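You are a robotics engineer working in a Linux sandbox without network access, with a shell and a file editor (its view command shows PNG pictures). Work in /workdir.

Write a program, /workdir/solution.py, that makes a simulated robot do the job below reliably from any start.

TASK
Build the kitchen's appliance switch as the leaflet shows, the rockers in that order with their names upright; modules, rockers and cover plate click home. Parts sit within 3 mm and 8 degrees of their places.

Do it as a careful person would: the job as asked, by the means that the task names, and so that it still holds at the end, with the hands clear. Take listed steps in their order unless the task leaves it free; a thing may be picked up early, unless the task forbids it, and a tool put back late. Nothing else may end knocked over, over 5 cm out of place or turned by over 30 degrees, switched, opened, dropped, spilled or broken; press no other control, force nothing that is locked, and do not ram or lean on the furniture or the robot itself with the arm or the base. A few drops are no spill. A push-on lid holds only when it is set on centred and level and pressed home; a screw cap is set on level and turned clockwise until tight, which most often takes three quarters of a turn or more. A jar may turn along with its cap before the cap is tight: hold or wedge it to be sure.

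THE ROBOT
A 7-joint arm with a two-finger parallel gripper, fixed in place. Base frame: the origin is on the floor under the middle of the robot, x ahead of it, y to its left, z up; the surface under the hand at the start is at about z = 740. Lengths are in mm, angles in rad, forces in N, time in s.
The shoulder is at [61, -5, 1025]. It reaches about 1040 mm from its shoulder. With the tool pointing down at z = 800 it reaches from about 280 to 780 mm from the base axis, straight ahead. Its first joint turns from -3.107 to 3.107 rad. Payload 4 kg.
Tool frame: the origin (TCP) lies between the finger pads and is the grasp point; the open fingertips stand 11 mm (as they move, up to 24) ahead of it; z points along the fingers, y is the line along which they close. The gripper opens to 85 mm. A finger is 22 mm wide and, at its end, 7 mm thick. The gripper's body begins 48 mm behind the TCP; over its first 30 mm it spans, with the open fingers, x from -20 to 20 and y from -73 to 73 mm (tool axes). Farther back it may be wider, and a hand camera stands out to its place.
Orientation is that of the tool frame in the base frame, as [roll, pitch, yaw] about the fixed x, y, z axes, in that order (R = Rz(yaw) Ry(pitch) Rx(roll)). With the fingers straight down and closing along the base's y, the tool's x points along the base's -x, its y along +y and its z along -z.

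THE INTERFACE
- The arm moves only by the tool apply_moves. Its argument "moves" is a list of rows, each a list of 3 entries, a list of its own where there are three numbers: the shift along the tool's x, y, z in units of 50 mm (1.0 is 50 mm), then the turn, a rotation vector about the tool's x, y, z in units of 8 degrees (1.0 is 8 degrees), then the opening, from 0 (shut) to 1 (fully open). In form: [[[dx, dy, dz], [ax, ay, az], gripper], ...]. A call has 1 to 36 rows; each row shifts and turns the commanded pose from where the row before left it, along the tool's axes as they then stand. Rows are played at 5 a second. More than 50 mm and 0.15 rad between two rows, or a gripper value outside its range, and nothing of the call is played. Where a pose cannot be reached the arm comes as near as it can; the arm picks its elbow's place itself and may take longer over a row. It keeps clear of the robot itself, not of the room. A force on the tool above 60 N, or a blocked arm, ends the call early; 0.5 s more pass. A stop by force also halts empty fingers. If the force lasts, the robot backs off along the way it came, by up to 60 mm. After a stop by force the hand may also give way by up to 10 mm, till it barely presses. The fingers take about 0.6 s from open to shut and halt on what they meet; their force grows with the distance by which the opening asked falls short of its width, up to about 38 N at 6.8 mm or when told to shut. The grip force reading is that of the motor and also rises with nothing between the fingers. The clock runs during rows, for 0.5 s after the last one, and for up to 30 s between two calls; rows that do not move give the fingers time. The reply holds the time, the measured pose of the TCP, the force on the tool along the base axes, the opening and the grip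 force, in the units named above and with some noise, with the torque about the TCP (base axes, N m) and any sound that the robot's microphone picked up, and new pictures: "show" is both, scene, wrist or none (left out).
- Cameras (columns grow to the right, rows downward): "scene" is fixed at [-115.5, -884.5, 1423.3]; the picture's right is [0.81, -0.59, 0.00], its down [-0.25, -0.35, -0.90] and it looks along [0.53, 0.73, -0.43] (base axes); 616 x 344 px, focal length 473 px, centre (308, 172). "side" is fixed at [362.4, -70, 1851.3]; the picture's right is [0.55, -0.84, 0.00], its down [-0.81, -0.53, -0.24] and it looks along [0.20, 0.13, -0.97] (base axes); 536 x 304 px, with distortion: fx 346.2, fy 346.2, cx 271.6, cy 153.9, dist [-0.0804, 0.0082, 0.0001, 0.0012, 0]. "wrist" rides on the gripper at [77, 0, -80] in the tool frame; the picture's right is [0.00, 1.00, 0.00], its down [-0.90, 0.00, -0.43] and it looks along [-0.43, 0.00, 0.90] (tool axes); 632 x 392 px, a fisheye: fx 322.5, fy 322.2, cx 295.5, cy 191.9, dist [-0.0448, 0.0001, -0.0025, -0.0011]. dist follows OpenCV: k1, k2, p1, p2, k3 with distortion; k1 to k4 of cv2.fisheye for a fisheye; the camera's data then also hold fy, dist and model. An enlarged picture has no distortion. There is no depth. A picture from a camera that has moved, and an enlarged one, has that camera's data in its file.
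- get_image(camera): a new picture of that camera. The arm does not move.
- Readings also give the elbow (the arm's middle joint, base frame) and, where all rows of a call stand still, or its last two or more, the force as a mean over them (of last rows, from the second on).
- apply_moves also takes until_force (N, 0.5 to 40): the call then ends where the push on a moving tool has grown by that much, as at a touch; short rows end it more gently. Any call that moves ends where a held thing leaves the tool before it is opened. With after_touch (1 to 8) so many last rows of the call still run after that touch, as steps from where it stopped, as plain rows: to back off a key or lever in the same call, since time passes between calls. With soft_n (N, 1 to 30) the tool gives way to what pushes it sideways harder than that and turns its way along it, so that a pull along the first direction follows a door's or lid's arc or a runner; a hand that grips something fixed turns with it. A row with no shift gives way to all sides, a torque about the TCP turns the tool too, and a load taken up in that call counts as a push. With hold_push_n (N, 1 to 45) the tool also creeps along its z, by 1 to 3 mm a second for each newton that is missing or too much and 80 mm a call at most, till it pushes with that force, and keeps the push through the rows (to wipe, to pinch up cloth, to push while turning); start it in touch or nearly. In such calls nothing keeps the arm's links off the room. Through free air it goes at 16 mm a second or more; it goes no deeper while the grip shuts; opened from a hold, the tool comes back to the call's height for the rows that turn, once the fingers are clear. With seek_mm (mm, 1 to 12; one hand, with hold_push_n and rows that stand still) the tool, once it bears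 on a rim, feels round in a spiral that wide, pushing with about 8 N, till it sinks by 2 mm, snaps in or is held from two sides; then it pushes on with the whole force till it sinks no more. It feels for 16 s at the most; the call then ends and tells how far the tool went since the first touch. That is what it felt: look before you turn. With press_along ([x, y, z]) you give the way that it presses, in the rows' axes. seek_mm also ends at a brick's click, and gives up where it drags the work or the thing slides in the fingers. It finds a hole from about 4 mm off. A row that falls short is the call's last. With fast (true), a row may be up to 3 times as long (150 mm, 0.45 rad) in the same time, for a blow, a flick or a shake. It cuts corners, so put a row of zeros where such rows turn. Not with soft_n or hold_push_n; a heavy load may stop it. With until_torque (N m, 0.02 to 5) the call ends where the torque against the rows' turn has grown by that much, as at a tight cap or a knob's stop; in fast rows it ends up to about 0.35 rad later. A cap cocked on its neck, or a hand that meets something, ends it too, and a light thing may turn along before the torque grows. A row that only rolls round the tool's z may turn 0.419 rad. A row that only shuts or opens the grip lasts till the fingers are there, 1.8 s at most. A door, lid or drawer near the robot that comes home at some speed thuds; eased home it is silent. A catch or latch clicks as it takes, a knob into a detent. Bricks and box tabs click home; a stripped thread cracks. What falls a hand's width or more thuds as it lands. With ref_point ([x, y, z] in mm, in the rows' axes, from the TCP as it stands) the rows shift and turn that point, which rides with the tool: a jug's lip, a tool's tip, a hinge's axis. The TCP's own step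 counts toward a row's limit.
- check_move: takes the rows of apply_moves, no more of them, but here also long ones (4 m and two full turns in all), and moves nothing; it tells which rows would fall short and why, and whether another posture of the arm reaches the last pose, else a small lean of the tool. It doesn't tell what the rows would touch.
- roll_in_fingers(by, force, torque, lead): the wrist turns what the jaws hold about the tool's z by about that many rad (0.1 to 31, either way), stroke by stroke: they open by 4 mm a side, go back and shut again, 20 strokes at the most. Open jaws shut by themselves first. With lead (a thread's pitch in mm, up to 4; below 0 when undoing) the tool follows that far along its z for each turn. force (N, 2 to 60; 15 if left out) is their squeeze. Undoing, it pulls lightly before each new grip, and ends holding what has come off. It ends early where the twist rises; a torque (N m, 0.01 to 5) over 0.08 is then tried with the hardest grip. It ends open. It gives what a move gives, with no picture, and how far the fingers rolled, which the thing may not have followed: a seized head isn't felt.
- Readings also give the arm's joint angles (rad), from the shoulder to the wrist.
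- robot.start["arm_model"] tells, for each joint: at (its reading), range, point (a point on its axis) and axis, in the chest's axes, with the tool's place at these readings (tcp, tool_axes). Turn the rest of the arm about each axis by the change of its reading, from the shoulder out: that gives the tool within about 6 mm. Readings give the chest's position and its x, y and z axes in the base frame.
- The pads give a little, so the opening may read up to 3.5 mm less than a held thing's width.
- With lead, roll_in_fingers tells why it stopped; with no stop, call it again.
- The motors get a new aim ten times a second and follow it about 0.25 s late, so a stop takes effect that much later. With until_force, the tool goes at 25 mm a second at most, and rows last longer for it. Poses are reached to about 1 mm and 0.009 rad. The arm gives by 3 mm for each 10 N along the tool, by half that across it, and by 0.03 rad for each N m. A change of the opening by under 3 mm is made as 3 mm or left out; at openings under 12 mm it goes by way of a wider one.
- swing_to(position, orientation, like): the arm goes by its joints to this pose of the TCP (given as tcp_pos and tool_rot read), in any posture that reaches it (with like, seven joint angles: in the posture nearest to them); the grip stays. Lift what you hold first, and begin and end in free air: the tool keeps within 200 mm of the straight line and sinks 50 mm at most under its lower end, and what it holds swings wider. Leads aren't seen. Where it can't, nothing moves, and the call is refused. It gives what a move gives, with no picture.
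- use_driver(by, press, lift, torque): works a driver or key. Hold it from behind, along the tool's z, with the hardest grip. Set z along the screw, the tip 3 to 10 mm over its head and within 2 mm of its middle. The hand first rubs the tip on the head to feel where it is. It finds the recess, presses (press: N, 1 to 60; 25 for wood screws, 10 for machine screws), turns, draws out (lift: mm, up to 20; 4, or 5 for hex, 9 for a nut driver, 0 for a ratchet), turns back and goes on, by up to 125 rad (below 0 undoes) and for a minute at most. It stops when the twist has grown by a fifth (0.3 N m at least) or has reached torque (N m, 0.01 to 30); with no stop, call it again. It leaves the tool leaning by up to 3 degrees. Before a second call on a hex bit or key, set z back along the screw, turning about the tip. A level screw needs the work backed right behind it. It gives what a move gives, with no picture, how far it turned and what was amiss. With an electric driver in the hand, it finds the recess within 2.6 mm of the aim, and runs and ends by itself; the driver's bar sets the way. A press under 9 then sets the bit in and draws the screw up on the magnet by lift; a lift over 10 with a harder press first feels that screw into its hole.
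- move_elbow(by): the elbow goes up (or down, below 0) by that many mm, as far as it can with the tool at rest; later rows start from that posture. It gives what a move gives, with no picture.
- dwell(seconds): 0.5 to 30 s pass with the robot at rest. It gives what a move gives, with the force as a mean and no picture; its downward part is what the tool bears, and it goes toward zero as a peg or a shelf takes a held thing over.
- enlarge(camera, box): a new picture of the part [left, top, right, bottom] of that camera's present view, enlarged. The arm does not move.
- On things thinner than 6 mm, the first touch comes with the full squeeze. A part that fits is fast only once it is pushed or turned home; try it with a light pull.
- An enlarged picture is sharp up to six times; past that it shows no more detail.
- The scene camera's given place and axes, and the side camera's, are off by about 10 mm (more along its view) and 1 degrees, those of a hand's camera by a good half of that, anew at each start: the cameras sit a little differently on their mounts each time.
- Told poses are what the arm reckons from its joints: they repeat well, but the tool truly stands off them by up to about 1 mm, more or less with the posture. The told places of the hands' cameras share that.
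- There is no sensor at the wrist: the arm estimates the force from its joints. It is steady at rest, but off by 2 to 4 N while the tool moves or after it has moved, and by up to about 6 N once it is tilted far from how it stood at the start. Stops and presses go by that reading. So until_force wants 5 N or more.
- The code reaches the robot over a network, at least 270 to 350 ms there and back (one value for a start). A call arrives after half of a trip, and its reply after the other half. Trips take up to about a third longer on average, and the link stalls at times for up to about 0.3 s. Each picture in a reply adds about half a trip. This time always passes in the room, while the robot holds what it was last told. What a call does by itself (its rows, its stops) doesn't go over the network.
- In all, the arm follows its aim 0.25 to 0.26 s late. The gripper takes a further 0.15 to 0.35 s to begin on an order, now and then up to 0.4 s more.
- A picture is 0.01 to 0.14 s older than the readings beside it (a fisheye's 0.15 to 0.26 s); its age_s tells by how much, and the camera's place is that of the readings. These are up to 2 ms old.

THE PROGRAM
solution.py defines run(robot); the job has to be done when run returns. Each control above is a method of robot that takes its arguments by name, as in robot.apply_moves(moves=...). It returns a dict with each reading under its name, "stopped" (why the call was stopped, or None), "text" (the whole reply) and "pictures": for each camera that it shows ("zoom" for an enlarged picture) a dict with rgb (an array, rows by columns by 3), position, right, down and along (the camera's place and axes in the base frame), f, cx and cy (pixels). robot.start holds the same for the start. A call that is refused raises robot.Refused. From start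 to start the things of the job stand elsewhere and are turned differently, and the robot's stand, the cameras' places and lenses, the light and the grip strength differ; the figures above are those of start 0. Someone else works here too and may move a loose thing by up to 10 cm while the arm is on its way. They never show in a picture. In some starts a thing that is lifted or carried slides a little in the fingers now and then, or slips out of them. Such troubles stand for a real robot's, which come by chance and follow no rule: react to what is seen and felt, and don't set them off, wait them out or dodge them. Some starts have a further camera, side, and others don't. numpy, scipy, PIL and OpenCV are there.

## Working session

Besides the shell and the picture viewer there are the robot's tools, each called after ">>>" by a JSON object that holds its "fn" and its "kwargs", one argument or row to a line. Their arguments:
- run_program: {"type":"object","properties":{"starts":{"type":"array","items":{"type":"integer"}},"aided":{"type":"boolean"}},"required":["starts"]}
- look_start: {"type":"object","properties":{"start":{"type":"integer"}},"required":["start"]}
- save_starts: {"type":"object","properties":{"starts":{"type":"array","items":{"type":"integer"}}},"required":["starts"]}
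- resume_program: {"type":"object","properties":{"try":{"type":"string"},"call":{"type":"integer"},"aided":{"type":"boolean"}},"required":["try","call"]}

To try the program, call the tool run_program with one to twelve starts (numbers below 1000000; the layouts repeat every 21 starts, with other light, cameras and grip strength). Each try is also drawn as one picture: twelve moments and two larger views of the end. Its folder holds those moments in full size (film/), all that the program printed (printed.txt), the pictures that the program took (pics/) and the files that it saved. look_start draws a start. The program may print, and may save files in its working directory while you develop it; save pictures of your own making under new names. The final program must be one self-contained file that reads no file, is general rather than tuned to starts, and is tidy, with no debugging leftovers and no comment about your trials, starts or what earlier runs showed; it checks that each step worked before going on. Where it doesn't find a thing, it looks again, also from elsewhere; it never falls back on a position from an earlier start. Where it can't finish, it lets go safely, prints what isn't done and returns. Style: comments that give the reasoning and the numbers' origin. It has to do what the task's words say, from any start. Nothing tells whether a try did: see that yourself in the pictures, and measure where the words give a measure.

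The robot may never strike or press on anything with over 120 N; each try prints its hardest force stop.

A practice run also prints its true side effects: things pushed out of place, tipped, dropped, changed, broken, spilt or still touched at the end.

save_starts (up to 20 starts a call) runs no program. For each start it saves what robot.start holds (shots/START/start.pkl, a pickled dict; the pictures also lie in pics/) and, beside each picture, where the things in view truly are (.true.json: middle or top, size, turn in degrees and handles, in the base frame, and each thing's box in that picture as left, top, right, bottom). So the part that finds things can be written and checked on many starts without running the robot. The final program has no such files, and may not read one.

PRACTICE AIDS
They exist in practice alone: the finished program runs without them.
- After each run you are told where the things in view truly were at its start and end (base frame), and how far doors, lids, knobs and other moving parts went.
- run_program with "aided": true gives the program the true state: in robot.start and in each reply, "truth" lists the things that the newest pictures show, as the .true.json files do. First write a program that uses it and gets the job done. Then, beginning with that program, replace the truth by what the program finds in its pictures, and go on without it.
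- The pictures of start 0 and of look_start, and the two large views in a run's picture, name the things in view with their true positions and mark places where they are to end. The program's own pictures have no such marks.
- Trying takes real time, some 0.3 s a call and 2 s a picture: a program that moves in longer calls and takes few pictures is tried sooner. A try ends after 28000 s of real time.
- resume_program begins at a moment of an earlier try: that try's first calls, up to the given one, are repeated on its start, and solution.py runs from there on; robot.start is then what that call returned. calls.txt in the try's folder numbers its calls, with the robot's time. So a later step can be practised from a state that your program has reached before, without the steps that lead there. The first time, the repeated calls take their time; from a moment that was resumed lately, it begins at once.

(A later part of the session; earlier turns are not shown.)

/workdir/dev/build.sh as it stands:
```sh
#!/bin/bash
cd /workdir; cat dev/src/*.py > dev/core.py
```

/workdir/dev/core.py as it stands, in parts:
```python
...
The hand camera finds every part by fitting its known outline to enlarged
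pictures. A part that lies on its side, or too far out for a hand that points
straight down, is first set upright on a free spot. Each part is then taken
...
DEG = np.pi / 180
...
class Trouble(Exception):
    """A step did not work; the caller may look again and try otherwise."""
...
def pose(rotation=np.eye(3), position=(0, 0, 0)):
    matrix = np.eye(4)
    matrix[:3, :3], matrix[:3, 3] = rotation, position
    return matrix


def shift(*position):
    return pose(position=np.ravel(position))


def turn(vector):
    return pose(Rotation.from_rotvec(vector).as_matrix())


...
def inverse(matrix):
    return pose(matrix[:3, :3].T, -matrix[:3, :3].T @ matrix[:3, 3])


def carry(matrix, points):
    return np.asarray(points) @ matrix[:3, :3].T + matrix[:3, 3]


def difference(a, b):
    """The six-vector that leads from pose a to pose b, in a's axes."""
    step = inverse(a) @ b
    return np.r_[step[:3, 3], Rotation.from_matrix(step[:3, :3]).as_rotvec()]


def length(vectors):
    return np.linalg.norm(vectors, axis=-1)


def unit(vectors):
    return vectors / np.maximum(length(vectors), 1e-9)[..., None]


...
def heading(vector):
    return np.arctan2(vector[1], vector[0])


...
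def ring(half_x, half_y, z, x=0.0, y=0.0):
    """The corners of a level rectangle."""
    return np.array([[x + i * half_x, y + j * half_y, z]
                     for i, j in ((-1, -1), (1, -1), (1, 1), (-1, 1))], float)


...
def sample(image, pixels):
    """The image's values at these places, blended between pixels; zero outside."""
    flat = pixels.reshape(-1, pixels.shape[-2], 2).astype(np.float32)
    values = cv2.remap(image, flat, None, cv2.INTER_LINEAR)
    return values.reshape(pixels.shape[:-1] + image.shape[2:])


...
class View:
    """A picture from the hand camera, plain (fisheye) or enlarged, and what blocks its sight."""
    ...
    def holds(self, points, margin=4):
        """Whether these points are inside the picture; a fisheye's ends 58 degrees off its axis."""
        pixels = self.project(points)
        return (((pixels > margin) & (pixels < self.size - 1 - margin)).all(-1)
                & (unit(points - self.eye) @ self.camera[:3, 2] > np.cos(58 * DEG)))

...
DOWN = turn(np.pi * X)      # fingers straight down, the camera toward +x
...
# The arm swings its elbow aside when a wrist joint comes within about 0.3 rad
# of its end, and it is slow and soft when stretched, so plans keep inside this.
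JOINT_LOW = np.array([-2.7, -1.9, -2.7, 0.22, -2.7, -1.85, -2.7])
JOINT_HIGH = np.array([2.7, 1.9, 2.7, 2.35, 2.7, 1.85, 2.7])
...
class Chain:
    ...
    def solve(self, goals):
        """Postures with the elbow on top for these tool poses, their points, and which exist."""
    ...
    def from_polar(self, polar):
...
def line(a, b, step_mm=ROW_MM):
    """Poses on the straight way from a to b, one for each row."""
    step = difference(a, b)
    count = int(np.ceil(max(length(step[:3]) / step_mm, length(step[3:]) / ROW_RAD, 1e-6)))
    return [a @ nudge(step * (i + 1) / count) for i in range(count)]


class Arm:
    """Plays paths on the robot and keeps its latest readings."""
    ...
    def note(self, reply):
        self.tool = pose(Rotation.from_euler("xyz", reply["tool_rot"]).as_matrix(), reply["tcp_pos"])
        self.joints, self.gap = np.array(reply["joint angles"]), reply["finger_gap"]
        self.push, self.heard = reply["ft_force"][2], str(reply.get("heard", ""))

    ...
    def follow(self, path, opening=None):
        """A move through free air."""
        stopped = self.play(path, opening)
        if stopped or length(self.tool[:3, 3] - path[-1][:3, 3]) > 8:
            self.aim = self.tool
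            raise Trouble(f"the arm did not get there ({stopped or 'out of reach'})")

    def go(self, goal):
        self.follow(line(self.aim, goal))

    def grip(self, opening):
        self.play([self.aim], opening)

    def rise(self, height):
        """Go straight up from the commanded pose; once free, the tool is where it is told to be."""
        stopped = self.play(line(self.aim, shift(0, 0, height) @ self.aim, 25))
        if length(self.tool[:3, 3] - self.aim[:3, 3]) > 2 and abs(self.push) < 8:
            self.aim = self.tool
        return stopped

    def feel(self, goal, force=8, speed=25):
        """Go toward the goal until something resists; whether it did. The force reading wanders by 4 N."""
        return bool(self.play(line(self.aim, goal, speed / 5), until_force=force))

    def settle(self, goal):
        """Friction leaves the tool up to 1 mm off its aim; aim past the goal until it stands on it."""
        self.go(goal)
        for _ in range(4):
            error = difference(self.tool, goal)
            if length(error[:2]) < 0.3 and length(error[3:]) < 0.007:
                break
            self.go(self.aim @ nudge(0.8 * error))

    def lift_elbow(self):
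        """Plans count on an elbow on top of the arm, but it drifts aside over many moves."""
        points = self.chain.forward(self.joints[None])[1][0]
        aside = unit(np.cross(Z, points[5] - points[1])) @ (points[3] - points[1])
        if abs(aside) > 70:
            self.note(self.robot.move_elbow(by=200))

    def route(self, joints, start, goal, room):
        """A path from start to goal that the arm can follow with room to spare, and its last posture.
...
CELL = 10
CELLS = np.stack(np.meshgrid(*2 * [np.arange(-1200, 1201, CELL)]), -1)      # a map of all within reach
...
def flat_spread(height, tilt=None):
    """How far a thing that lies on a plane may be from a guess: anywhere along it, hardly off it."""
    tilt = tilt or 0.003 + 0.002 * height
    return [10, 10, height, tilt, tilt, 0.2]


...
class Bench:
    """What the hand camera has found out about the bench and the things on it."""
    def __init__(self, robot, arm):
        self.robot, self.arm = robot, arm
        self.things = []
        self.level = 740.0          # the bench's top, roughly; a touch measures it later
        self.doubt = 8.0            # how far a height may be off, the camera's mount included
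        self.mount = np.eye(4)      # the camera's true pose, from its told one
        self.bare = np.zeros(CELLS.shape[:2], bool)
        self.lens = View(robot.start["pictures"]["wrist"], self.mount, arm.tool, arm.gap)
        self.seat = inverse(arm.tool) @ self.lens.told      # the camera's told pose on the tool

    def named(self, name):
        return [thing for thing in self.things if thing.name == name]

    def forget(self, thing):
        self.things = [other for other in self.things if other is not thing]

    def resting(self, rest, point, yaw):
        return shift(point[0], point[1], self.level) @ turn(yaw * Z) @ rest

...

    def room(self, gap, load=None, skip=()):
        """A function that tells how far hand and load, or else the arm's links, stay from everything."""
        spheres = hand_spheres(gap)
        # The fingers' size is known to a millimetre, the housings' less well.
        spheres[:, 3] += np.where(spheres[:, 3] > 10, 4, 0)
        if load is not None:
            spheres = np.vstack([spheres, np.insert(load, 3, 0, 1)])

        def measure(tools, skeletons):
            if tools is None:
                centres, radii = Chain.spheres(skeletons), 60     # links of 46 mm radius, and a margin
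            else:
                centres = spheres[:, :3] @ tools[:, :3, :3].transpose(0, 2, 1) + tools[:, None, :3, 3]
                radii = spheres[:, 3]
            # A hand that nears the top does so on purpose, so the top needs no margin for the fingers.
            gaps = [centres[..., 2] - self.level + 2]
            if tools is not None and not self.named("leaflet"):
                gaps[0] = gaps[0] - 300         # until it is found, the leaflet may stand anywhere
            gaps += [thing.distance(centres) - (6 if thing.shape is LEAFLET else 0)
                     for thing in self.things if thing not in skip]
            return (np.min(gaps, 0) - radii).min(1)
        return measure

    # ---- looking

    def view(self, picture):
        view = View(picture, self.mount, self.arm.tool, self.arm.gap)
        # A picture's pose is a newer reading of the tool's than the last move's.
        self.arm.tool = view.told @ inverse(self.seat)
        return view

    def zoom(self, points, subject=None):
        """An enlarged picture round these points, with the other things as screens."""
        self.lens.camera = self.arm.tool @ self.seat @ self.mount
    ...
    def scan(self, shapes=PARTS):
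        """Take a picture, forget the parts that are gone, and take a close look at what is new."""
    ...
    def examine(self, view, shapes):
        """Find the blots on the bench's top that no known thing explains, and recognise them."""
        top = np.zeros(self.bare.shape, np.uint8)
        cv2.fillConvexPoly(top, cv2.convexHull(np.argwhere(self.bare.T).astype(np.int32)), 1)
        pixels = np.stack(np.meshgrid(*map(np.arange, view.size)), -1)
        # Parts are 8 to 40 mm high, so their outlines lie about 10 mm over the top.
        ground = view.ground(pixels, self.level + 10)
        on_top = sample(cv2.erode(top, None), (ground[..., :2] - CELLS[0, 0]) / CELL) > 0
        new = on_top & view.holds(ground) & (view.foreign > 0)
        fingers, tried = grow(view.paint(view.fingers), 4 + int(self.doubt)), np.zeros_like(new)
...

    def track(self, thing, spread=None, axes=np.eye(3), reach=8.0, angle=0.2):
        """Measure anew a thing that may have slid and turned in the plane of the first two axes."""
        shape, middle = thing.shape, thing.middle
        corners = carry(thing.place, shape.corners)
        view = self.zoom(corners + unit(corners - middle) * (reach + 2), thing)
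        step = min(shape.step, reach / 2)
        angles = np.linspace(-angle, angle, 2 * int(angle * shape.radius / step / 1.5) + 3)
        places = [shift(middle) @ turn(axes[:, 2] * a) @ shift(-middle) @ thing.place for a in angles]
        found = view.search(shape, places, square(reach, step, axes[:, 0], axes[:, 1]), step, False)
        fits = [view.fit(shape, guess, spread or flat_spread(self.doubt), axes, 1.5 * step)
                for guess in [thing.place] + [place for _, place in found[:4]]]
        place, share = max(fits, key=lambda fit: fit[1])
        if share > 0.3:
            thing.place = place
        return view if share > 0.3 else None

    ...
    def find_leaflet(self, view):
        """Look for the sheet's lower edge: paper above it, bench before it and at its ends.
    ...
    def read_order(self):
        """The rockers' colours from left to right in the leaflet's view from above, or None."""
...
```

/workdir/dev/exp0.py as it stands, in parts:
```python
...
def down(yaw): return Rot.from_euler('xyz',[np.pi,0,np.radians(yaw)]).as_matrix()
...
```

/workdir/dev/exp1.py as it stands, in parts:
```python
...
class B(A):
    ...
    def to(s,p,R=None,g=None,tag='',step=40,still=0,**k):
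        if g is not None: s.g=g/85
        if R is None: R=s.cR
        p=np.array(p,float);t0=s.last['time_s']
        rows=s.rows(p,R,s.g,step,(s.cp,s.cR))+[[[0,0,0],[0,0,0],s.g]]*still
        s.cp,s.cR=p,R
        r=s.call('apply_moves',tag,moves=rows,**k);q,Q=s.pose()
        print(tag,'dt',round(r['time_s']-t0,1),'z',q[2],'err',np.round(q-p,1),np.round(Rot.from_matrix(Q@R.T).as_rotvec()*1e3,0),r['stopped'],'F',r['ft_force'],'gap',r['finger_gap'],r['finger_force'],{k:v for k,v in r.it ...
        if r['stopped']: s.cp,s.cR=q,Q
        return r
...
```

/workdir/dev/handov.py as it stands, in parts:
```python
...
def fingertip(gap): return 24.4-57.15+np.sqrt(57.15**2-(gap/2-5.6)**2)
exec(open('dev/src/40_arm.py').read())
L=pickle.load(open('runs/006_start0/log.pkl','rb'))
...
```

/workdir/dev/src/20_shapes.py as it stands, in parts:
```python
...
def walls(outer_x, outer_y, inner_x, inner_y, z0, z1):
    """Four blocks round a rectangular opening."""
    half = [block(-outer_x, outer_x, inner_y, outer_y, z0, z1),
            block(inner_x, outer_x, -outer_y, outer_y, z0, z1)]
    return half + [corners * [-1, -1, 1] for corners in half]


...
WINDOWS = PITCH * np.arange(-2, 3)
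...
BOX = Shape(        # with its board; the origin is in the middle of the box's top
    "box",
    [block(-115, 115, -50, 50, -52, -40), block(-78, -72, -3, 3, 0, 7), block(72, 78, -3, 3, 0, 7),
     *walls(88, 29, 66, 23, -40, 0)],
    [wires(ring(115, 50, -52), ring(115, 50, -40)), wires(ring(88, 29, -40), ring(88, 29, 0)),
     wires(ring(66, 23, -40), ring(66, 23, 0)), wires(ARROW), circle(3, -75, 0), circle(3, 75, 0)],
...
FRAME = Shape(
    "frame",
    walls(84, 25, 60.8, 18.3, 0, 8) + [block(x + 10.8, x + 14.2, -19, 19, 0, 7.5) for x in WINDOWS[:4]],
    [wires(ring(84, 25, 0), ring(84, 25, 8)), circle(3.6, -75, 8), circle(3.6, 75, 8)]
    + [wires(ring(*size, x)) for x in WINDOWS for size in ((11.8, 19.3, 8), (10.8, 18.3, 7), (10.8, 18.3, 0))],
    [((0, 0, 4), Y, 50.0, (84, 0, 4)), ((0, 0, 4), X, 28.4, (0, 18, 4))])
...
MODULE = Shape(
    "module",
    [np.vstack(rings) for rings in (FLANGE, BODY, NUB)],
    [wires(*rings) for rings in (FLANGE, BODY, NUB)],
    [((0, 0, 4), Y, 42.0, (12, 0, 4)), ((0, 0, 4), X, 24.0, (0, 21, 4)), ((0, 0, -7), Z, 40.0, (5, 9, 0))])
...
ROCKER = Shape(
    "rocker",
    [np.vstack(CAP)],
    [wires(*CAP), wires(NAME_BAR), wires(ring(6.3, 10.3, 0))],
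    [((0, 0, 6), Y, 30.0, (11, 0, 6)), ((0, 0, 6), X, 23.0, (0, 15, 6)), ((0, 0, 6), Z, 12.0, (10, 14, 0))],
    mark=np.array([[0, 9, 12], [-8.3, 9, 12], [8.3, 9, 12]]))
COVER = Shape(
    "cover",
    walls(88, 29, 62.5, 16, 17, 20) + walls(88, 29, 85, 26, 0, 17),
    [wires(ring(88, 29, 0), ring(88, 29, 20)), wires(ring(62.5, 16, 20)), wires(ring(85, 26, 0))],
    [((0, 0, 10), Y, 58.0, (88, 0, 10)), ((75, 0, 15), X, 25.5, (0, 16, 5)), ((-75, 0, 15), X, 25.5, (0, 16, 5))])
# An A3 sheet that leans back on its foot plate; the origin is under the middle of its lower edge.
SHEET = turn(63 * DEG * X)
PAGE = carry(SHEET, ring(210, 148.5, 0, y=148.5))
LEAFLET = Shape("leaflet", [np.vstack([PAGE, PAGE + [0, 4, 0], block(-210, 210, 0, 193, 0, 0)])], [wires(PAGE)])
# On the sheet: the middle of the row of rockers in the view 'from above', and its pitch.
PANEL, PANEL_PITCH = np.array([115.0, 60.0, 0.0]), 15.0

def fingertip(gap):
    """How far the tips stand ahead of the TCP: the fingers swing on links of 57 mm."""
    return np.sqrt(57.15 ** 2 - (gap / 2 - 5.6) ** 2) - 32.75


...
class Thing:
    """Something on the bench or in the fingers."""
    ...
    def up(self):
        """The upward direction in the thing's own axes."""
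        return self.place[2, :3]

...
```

View /workdir/dev/a.png

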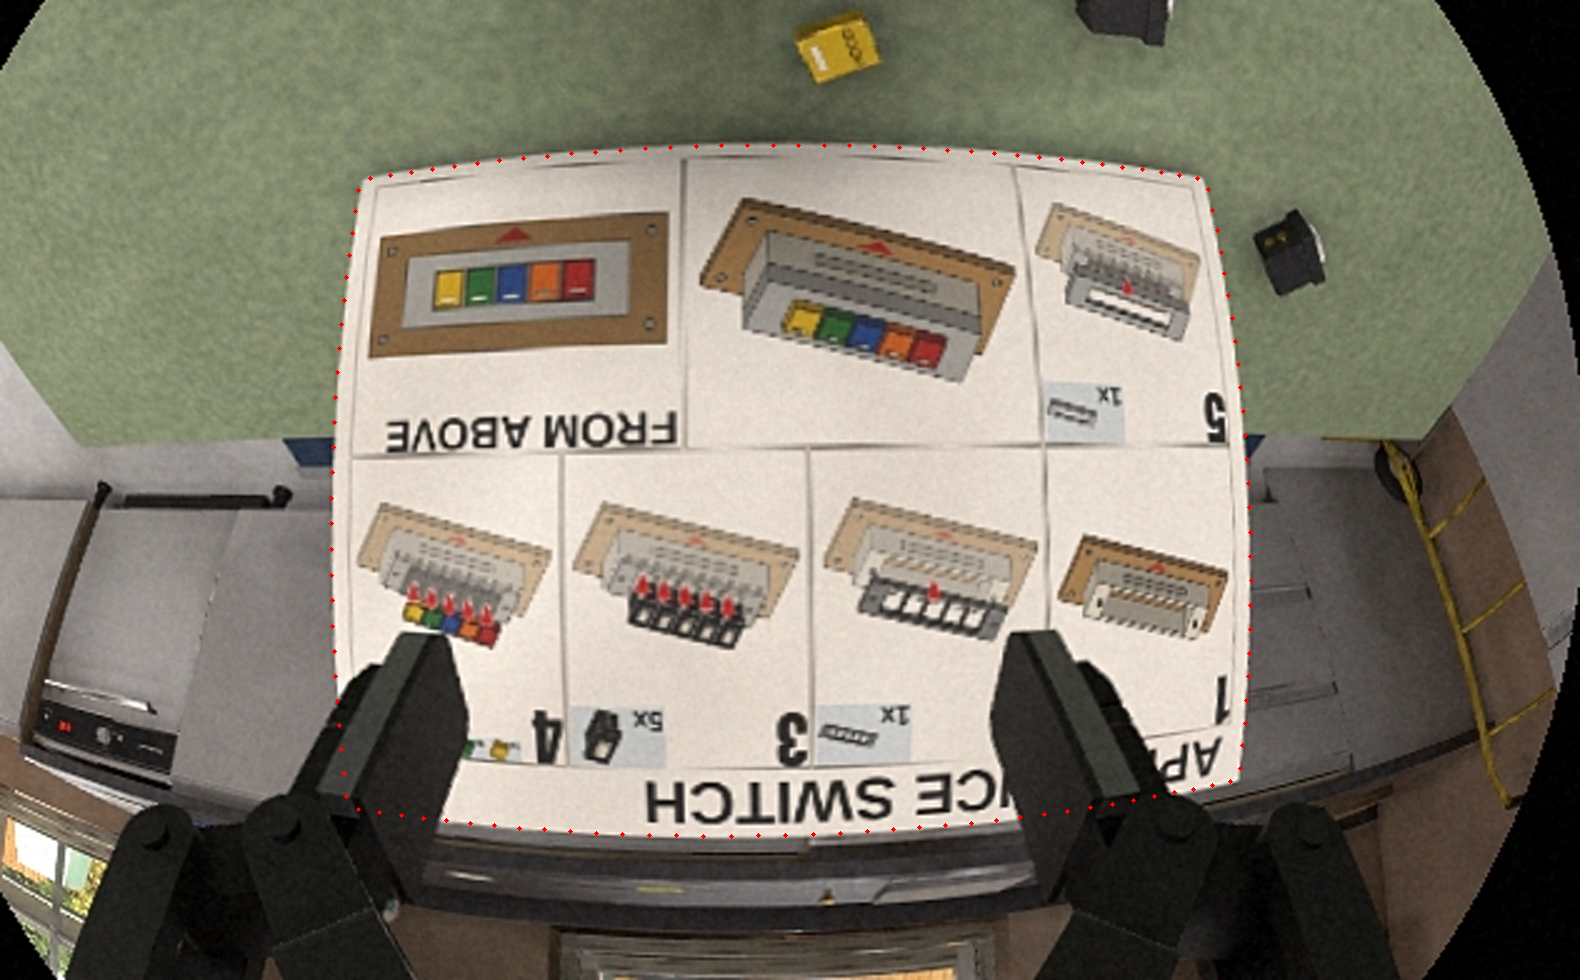

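```bash
cd /workdir; python - <<'E'
s=open('dev/src/20_shapes.py').read()
s=s.replace("SHEET = turn(63 * DEG * X)","SHEET = shift(0, 0, 8) @ turn(60 * DEG * X)")
s=s.replace("np.array([115.0, 60.0, 0.0]), 15.0","np.array([126.0, 62.0, 0.0]), 15.0")
open('dev/src/20_shapes.py','w').write(s)
s=open('dev/src/40_arm.py').read()
s=s.replace('''# of its end, and it is slow and soft when stretched, so plans keep inside this.
JOINT_LOW = np.array([-2.7, -1.9,''','''# of its end or the upper arm stands upright, and it is slow and soft when
# stretched, so plans keep inside this.
JOINT_LOW = np.array([-2.7, 0.12,''')
open('dev/src/40_arm.py','w').write(s)
s=open('dev/src/50_bench.py').read()
s=s.replace('''        self.things = []
        self.level''','''        self.things = []
        self.held = self.hold = None    # the thing in the fingers, and its pose on the tool
        self.level''')
s=s.replace('''        self.arm.tool = view.told @ inverse(self.seat)
        return view
''','''        self.arm.tool = view.told @ inverse(self.seat)
        if self.held:
            self.held.place = self.arm.tool @ self.hold
        return view
''')
s=s.replace('''    def room(self, gap, load=None, skip=()):
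        """A function that tells how far hand and load, or else the arm's links, stay from everything."""
''','''    def room(self, gap, part=None, hold=None):
        """A function that tells how far the hand, or else the arm's links, stay from everything.

        The part is no obstacle; with a hold, it rides on the tool.
        """
''')
s=s.replace('''        if load is not None:
            spheres = np.vstack([spheres, np.insert(load, 3, 0, 1)])
''','''        if hold is not None:
            spheres = np.vstack([spheres, np.insert(carry(hold, part.shape.points[::5]), 3, 0, 1)])
''')
s=s.replace("for thing in self.things if thing not in skip]","for thing in self.things if thing is not part]")
s=s.replace('''    # ---- looking
''','''    def possible(self, tools, room, margin=1.5):
        """For each of these tool poses: whether the arm reaches it and nothing is in the way."""
        good = room(tools, None) > margin
        if good.any():
            _, skeletons, met = self.arm.chain.solve(tools[good])
            good[good] = met & (room(None, skeletons) > 0)
        return good

    def free_map(self, part):
        """For each cell: how far it is from the bench's edge and from all but this part."""
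        free = self.bare.copy()
        points = np.insert(CELLS[free], 2, self.level + 5, 1)
        free[free] = np.min([thing.distance(points) for thing in self.things if thing is not part], 0) > 0
        return np.float32(CELL * ndimage.distance_transform_edt(free))

    # ---- looking
''')
open('dev/src/50_bench.py','w').write(s)
E
cat > dev/src/60_grasp.py <<'E'
# ---------------------------------------------------------------- grasps

HOVER = 60.0        # over a grasp: clear of all parts, and the camera sees the part between the fingers
TIP_GAP = 1.5       # under the fingertips, for the arm's error of about 1 mm
# More than 62 degrees of lean would bring the gripper's body down on the bench.
LEANS = DEG * np.array([0, 20, -20, 35, -35, 45, -45, 55, -55, 62, -62])
SKEWS = DEG * np.array([0, 14, -14, 28, -28])
PAD = np.array([[x, 0, -back] for x in range(-10, 11, 2) for back in range(1, 30, 2)], float)   # 4 mm2 each


class Grasp:
    """A way to take a part: `tool` and `approach` are poses in the part's axes.

    The approach may be skewed to the part's sides; closing then turns the part straight.
    """

    def __init__(self, tool, approach, width, opening, cost):
        self.tool, self.approach, self.width, self.opening, self.cost = tool, approach, width, opening, cost


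def tip_corners(tool, width):
    return carry(tool, ring(11, width / 2 + 7, fingertip(width)))


def grasps(shape, up, later_up, leans=LEANS, skews=(0,), floor=None):
    """The grasps that keep the fingers over the bench while `up`, and then `later_up`, points upward.

    With a floor, the fingertips keep over that height in the part instead.
    """
    found = []
    for rank, (middle, axis, width, half) in enumerate(shape.grips):
        if max(abs(axis @ up), abs(axis @ later_up)) > 0.15:
            continue
        level = unit(np.cross(up, axis))
        pad = PAD + fingertip(width) * Z
        for lean, side in itertools.product(leans, (1, -1)):
            along = np.cos(lean) * np.cross(level, axis) + np.sin(lean) * level
            if along @ later_up > -np.cos(64 * DEG):
                continue
            tool = pose(np.c_[np.cross(side * axis, along), side * axis, along],
                        middle - (fingertip(width) - 7) * along)

            def lifted(tool, way):
                ground = (shape.corners @ way).min() if floor is None else floor
                return shift(way * max(0, ground + TIP_GAP - (tip_corners(tool, width) @ way).min())) @ tool

            # Of a leaning pad only a corner meets a flat part; bring that corner to the grip's middle.
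            tool = lifted(tool, up)
            points = carry(tool, pad) - middle
            low = np.abs(points @ up) < np.abs(up) @ half
            if not low.any():
                continue
            tool = lifted(shift(-level * (points[low] @ level).mean()) @ tool, later_up)
            area = 4 * (np.abs(carry(tool, pad) - middle) <= np.add(half, axis)).all(1).sum()
            if area < 28:
                continue
            cost = np.arccos(min(-along @ up, -along @ later_up, 1)) + 0.4 * rank + 30 / area
            for skew, play in itertools.product(skews, (14, 7)):
                approach = shift(middle) @ turn(skew * up) @ shift(-np.array(middle)) @ tool
                opening = min(85, width + play + 35 * abs(np.tan(skew)))
                found.append(Grasp(tool, approach, width, opening, cost + 3 * abs(skew) + 0.3 * (play < 10)))
    return found


def seating_grasps(shape):
    """From straight above and across the row, with the fingertips over the face that is seated."""
    return [grasp for grasp in grasps(shape, Z, Z, leans=(0,), floor=0) if abs(grasp.tool[1, 1]) > 0.9]


def column(tool):
    """Poses on the way down to this one."""
    return np.array([shift(0, 0, height) @ tool for height in (0, 10, 25, HOVER)])


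E
cat > dev/src/70_job.py <<'E'
# ---------------------------------------------------------------- the job

# For each part: how far over its seat it first meets its guides, and how far
# over it the part stays until it is pressed (the frame only rests on the box).
ENTRY = {FRAME: 7.5, MODULE: 27.0, ROCKER: 5.0, COVER: 11.0}
PROUD = {FRAME: 0.0, MODULE: 2.0, ROCKER: 2.0, COVER: 2.0}
HALF_TURN = turn(np.pi * Z)


class Job:
    def __init__(self, robot):
        self.robot, self.arm = robot, Arm(robot)
        self.bench, self.chain = Bench(robot, self.arm), self.arm.chain
        self.box = None
        self.undone = ["frame", "modules", "rockers", "cover"]

    # ---- getting about

    def travel(self, goal, opening=None):
        arm, bench = self.arm, self.bench
        arm.lift_elbow()
        room = bench.room(max(arm.gap, opening or 0), bench.held, bench.hold)
        path, _ = arm.route(arm.joints, arm.aim, goal, room)
        if path is None:
            raise Trouble("there is no free way there")
        arm.follow(path, opening)

    def look_at(self, point, distance, twists=(0, 90, -90)):
        """Bring the camera this far from the point, with the shut fingers out of its way; whether it got there."""
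        bearing, room = heading(point - self.chain.hub), self.bench.room(0)
        for twist in twists:
            # With the camera outward, a lean of 25 degrees lets it look straight down.
            for lean in (25, 12, 40, 0, 55) if twist == 0 else (0, 12, 25, -12):
                tool = self.chain.from_polar([0, bearing, 0, 0, -lean * DEG, twist * DEG])[0]
                tool[:3, 3] += point - carry(tool @ self.bench.seat, [0, -0.05 * distance, distance])
                if self.bench.possible(tool[None], room, 20)[0]:
                    try:
                        self.travel(tool, 0)
                        return True
                    except Trouble:
                        continue
        return False

    def lookouts(self, near=None):
        """Go from one high view to the next, the nearest to that point first; each covers about 600 x 1200 mm."""
        fans = [[(680, 0), (680, 45), (680, -45)],
                [(520, 22), (520, -22), (520, 75), (520, -75), (850, 22), (850, -22), (800, 75), (800, -75)]]
        for fan in fans:
            points = [self.chain.hub + [r * np.cos(b * DEG), r * np.sin(b * DEG), self.bench.level] for r, b in fan]
            while points:
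                here = self.arm.tool[:3, 3] if near is None else near
                point = points.pop(int(np.argmin(length(np.array(points) - here))))
                if self.look_at(point, 490):
                    yield

    # ---- getting to know the bench

    def find_box_and_leaflet(self):
        bench = self.bench
        for _ in self.lookouts(self.chain.hub + [680, 0, 0]):
            view = bench.scan([BOX])
            if bench.named("box"):
                break
        else:
            raise Trouble("the box is nowhere to be seen")
        self.box = bench.named("box")[0]
        bench.find_leaflet(view)
        for x, y, twist in itertools.product((0, 150, -150), (170, 320), (0, 90, -90)):
            if bench.named("leaflet"):
                return
            if self.look_at(carry(self.box.place, [x, y, -52]), 490, (twist,)):
                bench.find_leaflet(bench.scan([]))
        raise Trouble("the leaflet is nowhere to be seen")

    def calibrate(self):
        """See the box from several sides to find the camera's mount, and touch it for its height."""
        bench, sightings = self.bench, []
        twist = self.chain.twists(self.box.place[None] @ DOWN)[0] / DEG
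        twists = sorted([twist, twist - np.copysign(180, twist)], key=lambda t: abs(t - self.arm.joints[6] / DEG))
        for distance, twist in ((270, twists[0]), (330, 0), (270, twists[1]), (300, 45), (300, -45)):
            if len(sightings) < 3 and self.look_at(self.box.middle, distance, (twist,)):
                seen = Thing(BOX, self.box.place)
                view = bench.track(seen, flat_spread(10, 0.03), reach=20, angle=0.06, instead=self.box)
                if view:
                    sightings.append((view.told, inverse(view.camera) @ seen.place))
        if len(sightings) < 3:
            raise Trouble("the box could not be measured")
        bench.calibrate(sightings)
        # With 45 mm between them, the fingertips come down on the box's two long walls.
        tool = self.over(self.box.place, 45)
        self.travel(shift(0, 0, 20) @ tool, 45)
        if not self.arm.feel(shift(0, 0, -15) @ tool, 6, 10):
            raise Trouble("the box is not where it was seen")
        level = carry(self.arm.tool, fingertip(self.arm.gap) * Z)[2] - BOX.rests[0][2, 3]
        self.arm.rise(40)
        bench.calibrate(sightings, level)
        bench.doubt = 1.0

    def over(self, place, gap):
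        """The handier tool pose that has the fingertips at this place, closing along its y."""
        tools = np.array([place @ side @ DOWN @ shift(0, 0, -fingertip(gap)) for side in (np.eye(4), HALF_TURN)])
        twists = self.chain.twists(tools)
        return tools[np.argmin(np.abs(twists - self.arm.joints[6]) + 9 * (np.abs(twists) > 2.5))]

    def read_leaflet(self):
        for distance, twist in itertools.product((400, 490), (0, 90, -90)):
            leaflet = self.bench.named("leaflet")[0]
            if self.look_at(carry(leaflet.place, [40, -40, 0]), distance, (twist,)):
                self.bench.find_leaflet(self.bench.scan([]))
                order = self.bench.read_order()
                if order:
                    return order
        raise Trouble("the leaflet could not be read")

    def loose(self, name):
        return [thing for thing in self.bench.named(name) if thing.loose]

    def survey(self, enough, near=None):
        """Look over the bench until `enough` holds."""
        for _ in self.lookouts(near):
            self.bench.scan()
            if enough():
                return

    # ---- planning

    def takeable(self, part, candidates):
        """Those grasps that can be made where the part lies, the best first."""
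        found = []
        for opening in {grasp.opening for grasp in candidates}:
            group = [grasp for grasp in candidates if grasp.opening == opening]
            tools = np.array([column(part.place @ grasp.approach) for grasp in group])
            good = self.bench.possible(tools.reshape(-1, 4, 4), self.bench.room(opening)).reshape(len(group), -1)
            twists = np.abs(self.chain.twists(tools[:, 0]))
            found += [(grasp.cost + 0.15 * twist, grasp) for grasp, fine, twist in zip(group, good.all(1), twists) if fine]
        return [grasp for _, grasp in sorted(found, key=lambda entry: entry[0])]

    def seatings(self, part, seats):
        """The (grasp, seat) pairs that take an upright part straight to its seat, the best first."""
        if part.up[2] < 0.95:
            return []
        pairs = [(grasp, seat) for grasp in self.takeable(part, seating_grasps(part.shape)) for seat in seats]
        if not pairs:
            return []
        picks = np.array([part.place @ grasp.tool for grasp, _ in pairs])
        hovers = np.array([shift(0, 0, self.headroom(part, seat)) @ seat @ grasp.tool for grasp, seat in pairs])
        good = self.bench.possible(hovers, self.bench.room(pairs[0][0].opening, part))
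        turns = np.abs(self.chain.twists(hovers) - self.chain.twists(picks))
        costs = [grasp.cost for grasp, _ in pairs] + 0.1 * turns + 0.1 * np.abs(self.chain.twists(picks) - self.arm.joints[6])
        return [pairs[i] for i in np.argsort(costs) if good[i]]

    def headroom(self, part, seat):
        """How far over its seat a part is clear of all that is built so far."""
        top = max(carry(thing.place, thing.shape.corners)[:, 2].max()
                  for thing in self.bench.things if not thing.loose and thing.shape is not LEAFLET)
        return top - carry(seat, part.shape.corners)[:, 2].min() + 12

    def parking(self, part, hold, opening, rest, seats):
        """A pose in which a part so held can be set down in this rest and be taken on from, or None."""
        bench = self.bench
        free = bench.free_map(part)
        radii = length(CELLS - self.chain.hub[:2])
        spots = CELLS[::4, ::4][((free > 45) & (radii > 380) & (radii < 680))[::4, ::4]]
        if not len(spots):
            return None
        # Short ways are best, and at 520 mm out the hand can lean most ways.
        costs = (length(spots - part.middle[:2]) + length(spots - self.box.middle[:2])
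                 + 2 * np.abs(length(spots - self.chain.hub[:2]) - 520)) / 500
        goals = np.array([bench.resting(rest, spot, yaw) for spot in spots for yaw in np.arange(0, 360, 20) * DEG])
        outline = part.shape.points[::8] @ goals[:, :2, :3].transpose(0, 2, 1) + goals[:, None, :2, 3]
        space = sample(free, (outline - CELLS[0, 0]) / CELL).min(1)
        tools = goals @ inverse(hold)
        costs = np.repeat(costs, 18) + 0.3 * np.abs(self.chain.twists(tools) - self.arm.joints[6]) - np.minimum(space, 70) / 50
        order = [i for i in np.argsort(costs) if space[i] > 28]
        room, place, tried = bench.room(opening, part), part.place, 0
        try:
            for batch in np.array_split(order, max(1, len(order) // 100)):
                batch = batch.astype(int)
                batch = batch[bench.possible(tools[batch], room)] if len(batch) else batch
                for i in batch[:3]:
                    part.place, tried = goals[i], tried + 1
                    onward = (self.seatings(part, seats) if part.up[2] > 0.95
                              else self.takeable(part, grasps(part.shape, part.up, Z)))
                    if onward and bench.possible(column(tools[i]), room).all():
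                        return goals[i]
                if tried > 15:
                    return None
        finally:
            part.place = place
        return None

    def relocation(self, part, seats):
        """A grasp and a rest that bring the part nearer to being seated: upright if that can be, or None."""
        rests = sorted(part.shape.rests, key=lambda rest: -round(rest[2, 2]) - 0.5 * (rest[2, :3] @ part.up))
        for rest in rests:
            if rest[2, 2] < -0.9 or (part.up[2] > 0.95 and rest[2, 2] < 0.9):
                continue
            for grasp in self.takeable(part, grasps(part.shape, part.up, rest[2, :3], skews=SKEWS))[:4]:
                hover = shift(0, 0, HOVER) @ part.place @ grasp.approach
                if (self.parking(part, inverse(grasp.tool), grasp.opening, rest, seats) is not None
                        and self.arm.route(self.arm.joints, self.arm.aim, hover, self.bench.room(grasp.opening))[0]):
                    return grasp, rest
        return None

    # ---- handling

    def take(self, part, grasp):
        arm, bench = self.arm, self.bench
        self.travel(shift(0, 0, HOVER) @ part.place @ grasp.approach, grasp.opening)
        # Someone may have moved the part, or a neighbour, while the arm was on its way.
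        bench.scan()
        if part not in bench.things or not bench.track(part):
            bench.forget(part)
            bench.scan()
            raise Trouble(f"the {part.name} is no longer where it was")
        tool = part.place @ grasp.approach
        if not bench.possible(column(tool), bench.room(grasp.opening), 0.5).all():
            raise Trouble(f"the {part.name} must be taken another way")
        arm.follow(line(arm.aim, shift(0, 0, HOVER - 10) @ tool) + [shift(0, 0, HOVER - 15) @ tool])
        if arm.feel(tool) and arm.tool[2, 3] > tool[2, 3] + 2.5:
            raise Trouble(f"the fingers met something over the {part.name}")
        # The squeeze is full once the opening asked is 7 mm short of the part.
        arm.grip(grasp.width - 8)
        if abs(arm.gap - grasp.width + 0.5) > 3:
            arm.grip(grasp.opening)
            raise Trouble(f"the fingers did not close on the {part.name}")
        bench.held, bench.hold = part, inverse(grasp.tool)
        self.grasp = grasp
        arm.rise(25)
        self.regard()

    def regard(self):
        """Measure how the part sits in the fingers: it can slide and turn between the pads."""
        arm, bench = self.arm, self.bench
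        part = bench.held
        part.place = arm.tool @ bench.hold
        if arm.gap < self.grasp.width - 4:
            raise Trouble(f"the {part.name} slipped out")
        if not bench.track(part, flat_spread(0.5, 0.015), arm.tool[:3, [2, 0, 1]], reach=7, angle=0.4):
            raise Trouble(f"the {part.name} cannot be made out in the fingers")
        bench.hold = inverse(arm.tool) @ part.place

    def let_go(self, height):
        arm, bench = self.arm, self.bench
        bench.held.place = arm.tool @ bench.hold
        bench.held = bench.hold = None
        arm.grip(self.grasp.opening)
        arm.rise(height)

    def park(self, rest, seats):
        """Set the held part down on a free spot."""
        arm, bench = self.arm, self.bench
        part = bench.held
        goal = self.parking(part, bench.hold, self.grasp.opening, rest, seats)
        if goal is None:
            raise Trouble(f"there is no free spot for the {part.name}")
        self.travel(shift(0, 0, 25) @ goal @ inverse(bench.hold))
        self.regard()
        tool = goal @ inverse(bench.hold)
        arm.go(shift(0, 0, 12) @ tool)
        arm.feel(shift(0, 0, -2) @ tool, 6, 15)
        if arm.tool[2, 3] > tool[2, 3] + 4:
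            raise Trouble(f"the {part.name} came down on something")
        self.let_go(HOVER)
        part.place = goal

    def fetch(self, name, seats):
        """Take a part of this name from above, after setting it upright within reach; its seat."""
        for _ in range(5):
            if not self.loose(name):
                self.survey(lambda: self.loose(name), self.arm.tool[:3, 3])
            parts = sorted(self.loose(name), key=lambda part: length(part.middle - self.box.middle) - 999 * part.up[2])
            for part in parts:
                pairs = self.seatings(part, seats)
                if pairs:
                    self.take(part, pairs[0][0])
                    return pairs[0][1]
                plan = self.relocation(part, seats)
                if plan:
                    self.take(part, plan[0])
                    self.park(plan[1], seats)
                    break
            else:
                raise Trouble(f"no {name} can be {'reached' if parts else 'found'}")
        raise Trouble(f"the {name} will not stand where it can be taken")

    def set_in(self, base, offset):
        """Lower the held part onto its seat, which is at this offset from the base, and let go."""
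        arm, bench = self.arm, self.bench
        part = bench.held
        headroom = self.headroom(part, base.place @ offset)

        def tool(height):
            return shift(0, 0, height) @ base.place @ offset @ inverse(bench.hold)

        self.travel(tool(headroom))
        for _ in range(3):
            # Part and base are measured from one pose, so the errors of arm and camera cancel.
            self.regard()
            if not bench.track(base, [1, 1, 1, 0.004, 0.004, 0.01], reach=2, angle=0.01):
                raise Trouble(f"the {base.name} cannot be made out")
            if tip_corners(inverse(bench.hold), arm.gap)[:, 2].min() < -1.5 or bench.hold[2, 2] > -0.95:
                raise Trouble(f"the {part.name} has slid too far in the fingers")
            arm.settle(tool(headroom - 5))
            if not arm.feel(shift(0, 0, ENTRY[part.shape] + 8 - headroom) @ arm.aim):
                arm.settle(tool(ENTRY[part.shape] + 3), False)
                arm.feel(shift(0, 0, -ENTRY[part.shape] - 7) @ arm.aim, 9, 15)
            height = arm.tool[2, 3] - tool(0)[2, 3]
            if height < PROUD[part.shape] + 1.5:
                return self.let_go(22)
            arm.rise(headroom - height)
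        raise Trouble(f"the {part.name} does not go in")

    def press(self, part, seat):
        """Press the part with the fingertips, harder step by step, until it snaps."""
        arm = self.arm
        # On the cover the tips bear on the two rails beside its window.
        gap = 38 if part.shape is COVER else 0
        tool = self.over(seat @ shift(0, 0, part.shape.corners[:, 2].max()), gap)
        arm.follow(line(arm.aim, shift(0, 0, 8) @ tool), gap)
        arm.settle(shift(0, 0, 6) @ tool)
        arm.feel(shift(0, 0, -10) @ arm.aim, 6, 10)
        for force in (15, 25, 35, 45):
            arm.play([arm.aim] * 8, hold_push_n=force)
            if "snap" in arm.heard:
                break
        arm.rise(70)

    def mount(self, name, base, offset):
        """Bring a part of this name to its seat; whatever goes wrong on the way, look and begin again."""
        offsets = [offset] if "rocker" in name else [offset, offset @ HALF_TURN]
        for _ in range(8):
            try:
                seats = [base.place @ option for option in offsets]
                seat = self.fetch(name, seats)
                part, offset = self.bench.held, inverse(base.place) @ seat
                self.set_in(base, offset)
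                if part.shape is not FRAME:
                    self.press(part, base.place @ offset)
                part.place, part.loose = base.place @ offset, False
                return part
            except Trouble as trouble:
                print(f"Trying again: {trouble}.")
                self.free_hand(seats)
        raise Trouble(f"the {name} could not be mounted")

    def free_hand(self, seats):
        arm, bench = self.arm, self.bench
        arm.rise(40)
        if bench.held and arm.gap < self.grasp.width - 4:
            bench.forget(bench.held)
            bench.held = bench.hold = None
        if bench.held:
            self.park(bench.held.shape.rests[0], seats)

    def build(self):
        self.find_box_and_leaflet()
        self.calibrate()
        order = self.read_leaflet()
        self.survey(lambda: sum(thing.loose for thing in self.bench.things) >= 12)
        frame = self.mount("frame", self.box, np.eye(4))
        if frame.place[:3, 0] @ self.box.place[:3, 0] < 0:
            frame.place = frame.place @ HALF_TURN
        for x in WINDOWS:
            self.mount("module", frame, shift(x, 0, 8))
        for x, colour in zip(WINDOWS, order):
            self.mount(f"{colour} rocker", frame, shift(x, 0, 16))
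        self.mount("cover", self.box, np.eye(4))


def run(robot):
    try:
        Job(robot).build()
    except Trouble as trouble:
        print(f"Not done: {trouble}.")
E
python - <<'E'
s=open('/workdir/dev/src/50_bench.py').read()
s=s.replace("reach=8.0, angle=0.2):","reach=8.0, angle=0.2, instead=None):").replace("(reach + 2), thing)","(reach + 2), instead or thing)")
open('/workdir/dev/src/50_bench.py','w').write(s)
s=open('/workdir/dev/src/40_arm.py').read()
s=s.replace('''    def settle(self, goal):
        """Friction leaves the tool up to 1 mm off its aim; aim past the goal until it stands on it."""
        self.go(goal)
''','''    def settle(self, goal, go=True):
        """Friction leaves the tool up to 1 mm off its aim; aim past the goal until it stands on it."""
        if go:
            self.go(goal)
''')
open('/workdir/dev/src/40_arm.py','w').write(s)
E
dev/build.sh; wc dev/core.py
```

```text
 1421  8842 70989 dev/core.py
```

```bash
cd /workdir; df -h . | tail -1; cat runs/005_start0/calls.txt | head -8; ls runs/005_start0 runs/005_start0/pics | head -30 | tr '\n' ' '
cat > dev/harness.py <<'E'


# ======== dev harness (never in the final file)
import pickle, time as _time, traceback, builtins
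LOG=[];TXT=open('dev.txt','w');CALL=[0];NOW=[0.0]
def say(*a):
    TXT.write(f'[{CALL[0]:3d} {NOW[0]:6.1f}] '+' '.join(str(x) for x in a)+'\n');TXT.flush()
def r1(a,n=1): return np.round(np.asarray(a,float),n).tolist()
def p6(M): return r1(M[:3,3])+r1(Rotation.from_matrix(M[:3,:3]).as_euler('xyz',degrees=True))
def print(*a):
    say('PRINT',*a);builtins.print(f'[{CALL[0]} {NOW[0]:.0f}s]',*a)
class Proxy:
    def __init__(s,robot): s.r=robot;s.start=robot.start;s.Refused=robot.Refused
    def __getattr__(s,name):
        def f(**k):
            CALL[0]+=1;r=getattr(s.r,name)(**k);NOW[0]=r.get('time_s',NOW[0])
            if 'tcp_pos' in r:
                o={a:b for a,b in k.items() if a!='moves'}
                say('   ',name,len(k.get('moves',[])),o or '','tcp',r['tcp_pos'],'F',r['ft_force'],'gap',r['finger_gap'],r['finger_force'],r.get('heard',''),r['stopped'] or '','q',r1(r['joint angles'],2) if len(k.get('moves',[]))>6 else '')
            LOG.append(('call',CALL[0],name,k,{a:b for a,b in r.items() if a!='pictures'}))
            return r
        return f
def world(b): return dict(things=[(t.shape.name,t.name,t.place.copy(),t.loose) for t in b.things],level=b.level,mount=b.mount.copy(),doubt=b.doubt,gap=b.arm.gap,tool=b.arm.tool.copy(),held=b.things.index(b.held) if b.held in b.things else None,hold=b.hold)
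def hook(cls,name,after):
    f=getattr(cls,name)
    def g(self,*a,**k):
        pre=world(self) if cls is Bench else None
        if cls is Bench and name=='track': pre['guess']=a[0].place.copy();pre['index']=[i for i,t in enumerate(self.things) if t is k.get('instead',a[0])]
        t=_time.process_time()
        if cls is Job and name in('take','park','set_in','press','mount','survey','free_hand'): say('>',name,[getattr(x,'name',x) for x in a if isinstance(x,(str,Thing))])
        r=f(self,*a,**k);after(self,a,k,r,pre,round(_time.process_time()-t,2));return r
    setattr(cls,name,g)
FITS=[]
_fit=View.fit
def fit(self,*a,**k):
    r=_fit(self,*a,**k);FITS.append(r);return r
View.fit=fit
def share_of(place): 
    s=[round(f[1],2) for f in FITS if f[0] is place] or [round(max(f[1] for f in FITS),2) if FITS else None];FITS.clear();return s[0]
def a_rec(b,a,k,r,pre,t):
    say('recognise',[s.name for s in a[0]],r1(a[1],0),'->',r and r.name,r and p6(r.place),share_of(r and r.place),t)
    LOG.append(('recognise',CALL[0],pre,[s.name for s in a[0]],a[1],r and (r.shape.name,r.name,r.place)))
def a_track(b,a,k,r,pre,t):
    d=difference(pre['guess'],a[0].place)
    say('track',a[0].name,bool(r),'moved',r1(d[:3],2),r1(d[3:]/DEG),share_of(a[0].place),t)
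    LOG.append(('track',CALL[0],pre,a[0].shape.name,a[1:],{x:y for x,y in k.items() if x!='instead'},a[0].place.copy() if r else None))
hook(Bench,'recognise',a_rec);hook(Bench,'track',a_track)
hook(Bench,'scan',lambda b,a,k,r,pre,t:(say('scan',len(pre['things']),'->',len(b.things),t),LOG.append(('scan',CALL[0],pre,world(b)))))
hook(Bench,'calibrate',lambda b,a,k,r,pre,t:say('calibrate',r1(difference(np.eye(4),b.mount)*[1,1,1,1e3,1e3,1e3]),'level',round(b.level,2),p6(b.named('box')[0].place),[r1(difference(b.named('box')[0].place,x@b.mount@y)*[1,1,1,1e3,1e3,1e3]) for x,y in a[0]]))
hook(Bench,'find_leaflet',lambda b,a,k,r,pre,t:say('leaflet',[p6(x.place) for x in b.named('leaflet')],share_of(None),t))
hook(Bench,'read_order',lambda b,a,k,r,pre,t:say('order',r,t))
for n in ('take','park','set_in','press','mount','survey','free_hand'): hook(Job,n,lambda *a:None)
hook(Job,'relocation',lambda j,a,k,r,pre,t:say('relocation',a[0].name,r and ('cost',round(r[0].cost,2),'w',r[0].width,'lean',round(np.degrees(np.arccos(-(a[0].place@r[0].tool)[2,2])))),t))
JOB=[]
_init=Job.__init__
def init(self,robot): _init(self,robot);JOB.append(self)
Job.__init__=init
_run=run
def run(robot):
    try: (globals().get('dev_run') or _run)(Proxy(robot))
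    except Exception: print(traceback.format_exc()[-900:])
    finally:
        b=JOB[0].bench
        pickle.dump(dict(log=LOG,world=world(b),bare=b.bare,start={a:b for a,b in robot.start.items() if a!='pictures'},lens={a:b for a,b in robot.start['pictures']['wrist'].items() if a!='rgb'}),open('log.pkl','wb'))
        builtins.print('calls',CALL[0],'t',NOW[0],'cpu',round(_time.process_time()))
E
cat > dev/x_survey.py <<'E'
def dev_run(robot):
    j=Job(robot);j.find_box_and_leaflet();j.calibrate();o=j.read_leaflet()
    j.survey(lambda: sum(thing.loose for thing in j.bench.things) >= 12)
    print(''.join(c[0] for c in o),len(j.bench.things),round(j.bench.level,1))
E
cat > dev/build.sh <<'E'
#!/bin/bash
# build.sh: core only; build.sh dev [extra]: solution with harness; build.sh final
cd /workdir; cat dev/src/*.py > dev/core.py
[ "$1" = dev ] && cat dev/core.py dev/harness.py $2 > solution.py
[ "$1" = final ] && cp dev/core.py solution.py
true
E
dev/build.sh dev dev/x_survey.py
```

```text
/dev/vda        252G  1.7G   80G   3% /
1 5.9 s swing_to
2 6.2 s enlarge
3 10.5 s swing_to
4 11.5 s apply_moves
5 12.6 s apply_moves
6 13.6 s apply_moves
7 14.6 s apply_moves
8 15.6 s apply_moves
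runs/005_start0: calls.txt film film.png log.pkl pics printed.txt solution.py  runs/005_start0/pics: 000_scene.json 000_scene.png 000_side.json 000_side.png 000_wrist.json 000_wrist.png 003_zoom.json 003_zoom.png 025_zoom.json 025_zoom.png 029_zoom.json 029_zoom.png 034_zoom.json 034_zoom.png 037_zoom.json 037_zoom.png 043_zoom.json 043_zoom.png 048_zoom.json 048_zoom.png 
```

>>> {"fn": "run_program", "kwargs": {
  "starts": [0,1]
}}

```text
start 0: the program ran to its end; ended at 154 s after 58 calls; force stops 0; side effects: none; picture: runs/007_start0/film.png
truly, at the start (base frame, mm): grid frame middle [480.0, 233.0, 744.0], turned -173.0 degrees; switch module middle [573.0, 418.0, 752.0], turned -108.0 degrees; switch module middle [878.0, 377.0, 752.0], turned -47.0 degrees; switch module middle [653.0, 314.0, 752.0], turned -33.0 degrees; switch module middle [748.0, 223.0, 752.0], turned -82.0 degrees; switch module middle [714.0, 570.0, 752.0], turned -51.0 degrees; red hob rocker middle [598.0, -104.0, 746.0], turned 101.0 degrees; orange oven rocker middle [555.0, 52.0, 746.0], turned 160.0 degrees; blue fridge rocker middle [681.0, -341.0, 746.0], turned -13.0 degrees; green washer rocker middle [480.0, 13.0, 746.0], turned 112.0 degrees; yellow hood rocker middle [795.0, 103.0, 746.0], turned -156.0 degrees; steel cover plate middle [623.0, -169.0, 750.0], turned 2.0 degrees
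truly, at the end (base frame, mm): grid frame middle [480.0, 233.0, 744.0], turned -173.0 degrees; switch module middle [573.0, 418.0, 752.0], turned -108.0 degrees; switch module middle [878.0, 377.0, 752.0], turned -47.0 degrees; switch module middle [653.0, 314.0, 752.0], turned -33.0 degrees; switch module middle [748.0, 223.0, 752.0], turned -82.0 degrees; switch module middle [714.0, 570.0, 752.0], turned -51.0 degrees; red hob rocker middle [598.0, -104.0, 746.0], turned 101.0 degrees; orange oven rocker middle [555.0, 52.0, 746.0], turned 160.0 degrees; blue fridge rocker middle [681.0, -341.0, 746.0], turned -13.0 degrees; green washer rocker middle [480.0, 13.0, 746.0], turned 112.0 degrees; yellow hood rocker middle [795.0, 103.0, 746.0], turned -156.0 degrees; steel cover plate middle [623.0, -169.0, 750.0], turned 2.0 degrees
[58 144s] robgy 14 739.6
calls 58 t 144.3 cpu 95

start 1: the program ran to its end; ended at 143 s after 61 calls; force stops 0; side effects: none; picture: runs/007_start1/film.png
truly, at the start (base frame, mm): grid frame middle [819.0, -1.0, 744.0], turned -94.0 degrees; switch module middle [460.0, 76.0, 752.0], turned 40.0 degrees; switch module middle [544.0, -92.0, 752.0], turned -123.0 degrees; switch module middle [486.0, 318.0, 752.0], turned 81.0 degrees; switch module middle [558.0, -11.0, 752.0], turned -29.0 degrees; switch module middle [481.0, 158.0, 752.0], turned 36.0 degrees; red hob rocker middle [523.0, 419.0, 746.0], turned -10.0 degrees; orange oven rocker middle [468.0, 528.0, 746.0], turned -34.0 degrees; blue fridge rocker middle [742.0, 286.0, 746.0], turned -155.0 degrees; green washer rocker middle [285.0, 548.0, 746.0], turned -25.0 degrees; yellow hood rocker middle [475.0, 599.0, 746.0], turned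 86.0 degrees; steel cover plate middle [697.0, 525.0, 750.0], turned -80.0 degrees; appliance switch leaflet middle [308.0, 251.0, 873.0], turned 91.0 degrees
truly, at the end (base frame, mm): grid frame middle [819.0, -1.0, 744.0], turned -94.0 degrees; switch module middle [460.0, 76.0, 752.0], turned 40.0 degrees; switch module middle [544.0, -92.0, 752.0], turned -123.0 degrees; switch module middle [486.0, 318.0, 752.0], turned 81.0 degrees; switch module middle [558.0, -11.0, 752.0], turned -29.0 degrees; switch module middle [481.0, 158.0, 752.0], turned 36.0 degrees; red hob rocker middle [523.0, 419.0, 746.0], turned -10.0 degrees; orange oven rocker middle [468.0, 528.0, 746.0], turned -34.0 degrees; blue fridge rocker middle [742.0, 286.0, 746.0], turned -155.0 degrees; green washer rocker middle [285.0, 548.0, 746.0], turned -25.0 degrees; yellow hood rocker middle [475.0, 599.0, 746.0], turned 86.0 degrees; steel cover plate middle [697.0, 525.0, 750.0], turned -80.0 degrees
[61 136s] robgy 14 740.0
calls 61 t 136.1 cpu 80
```

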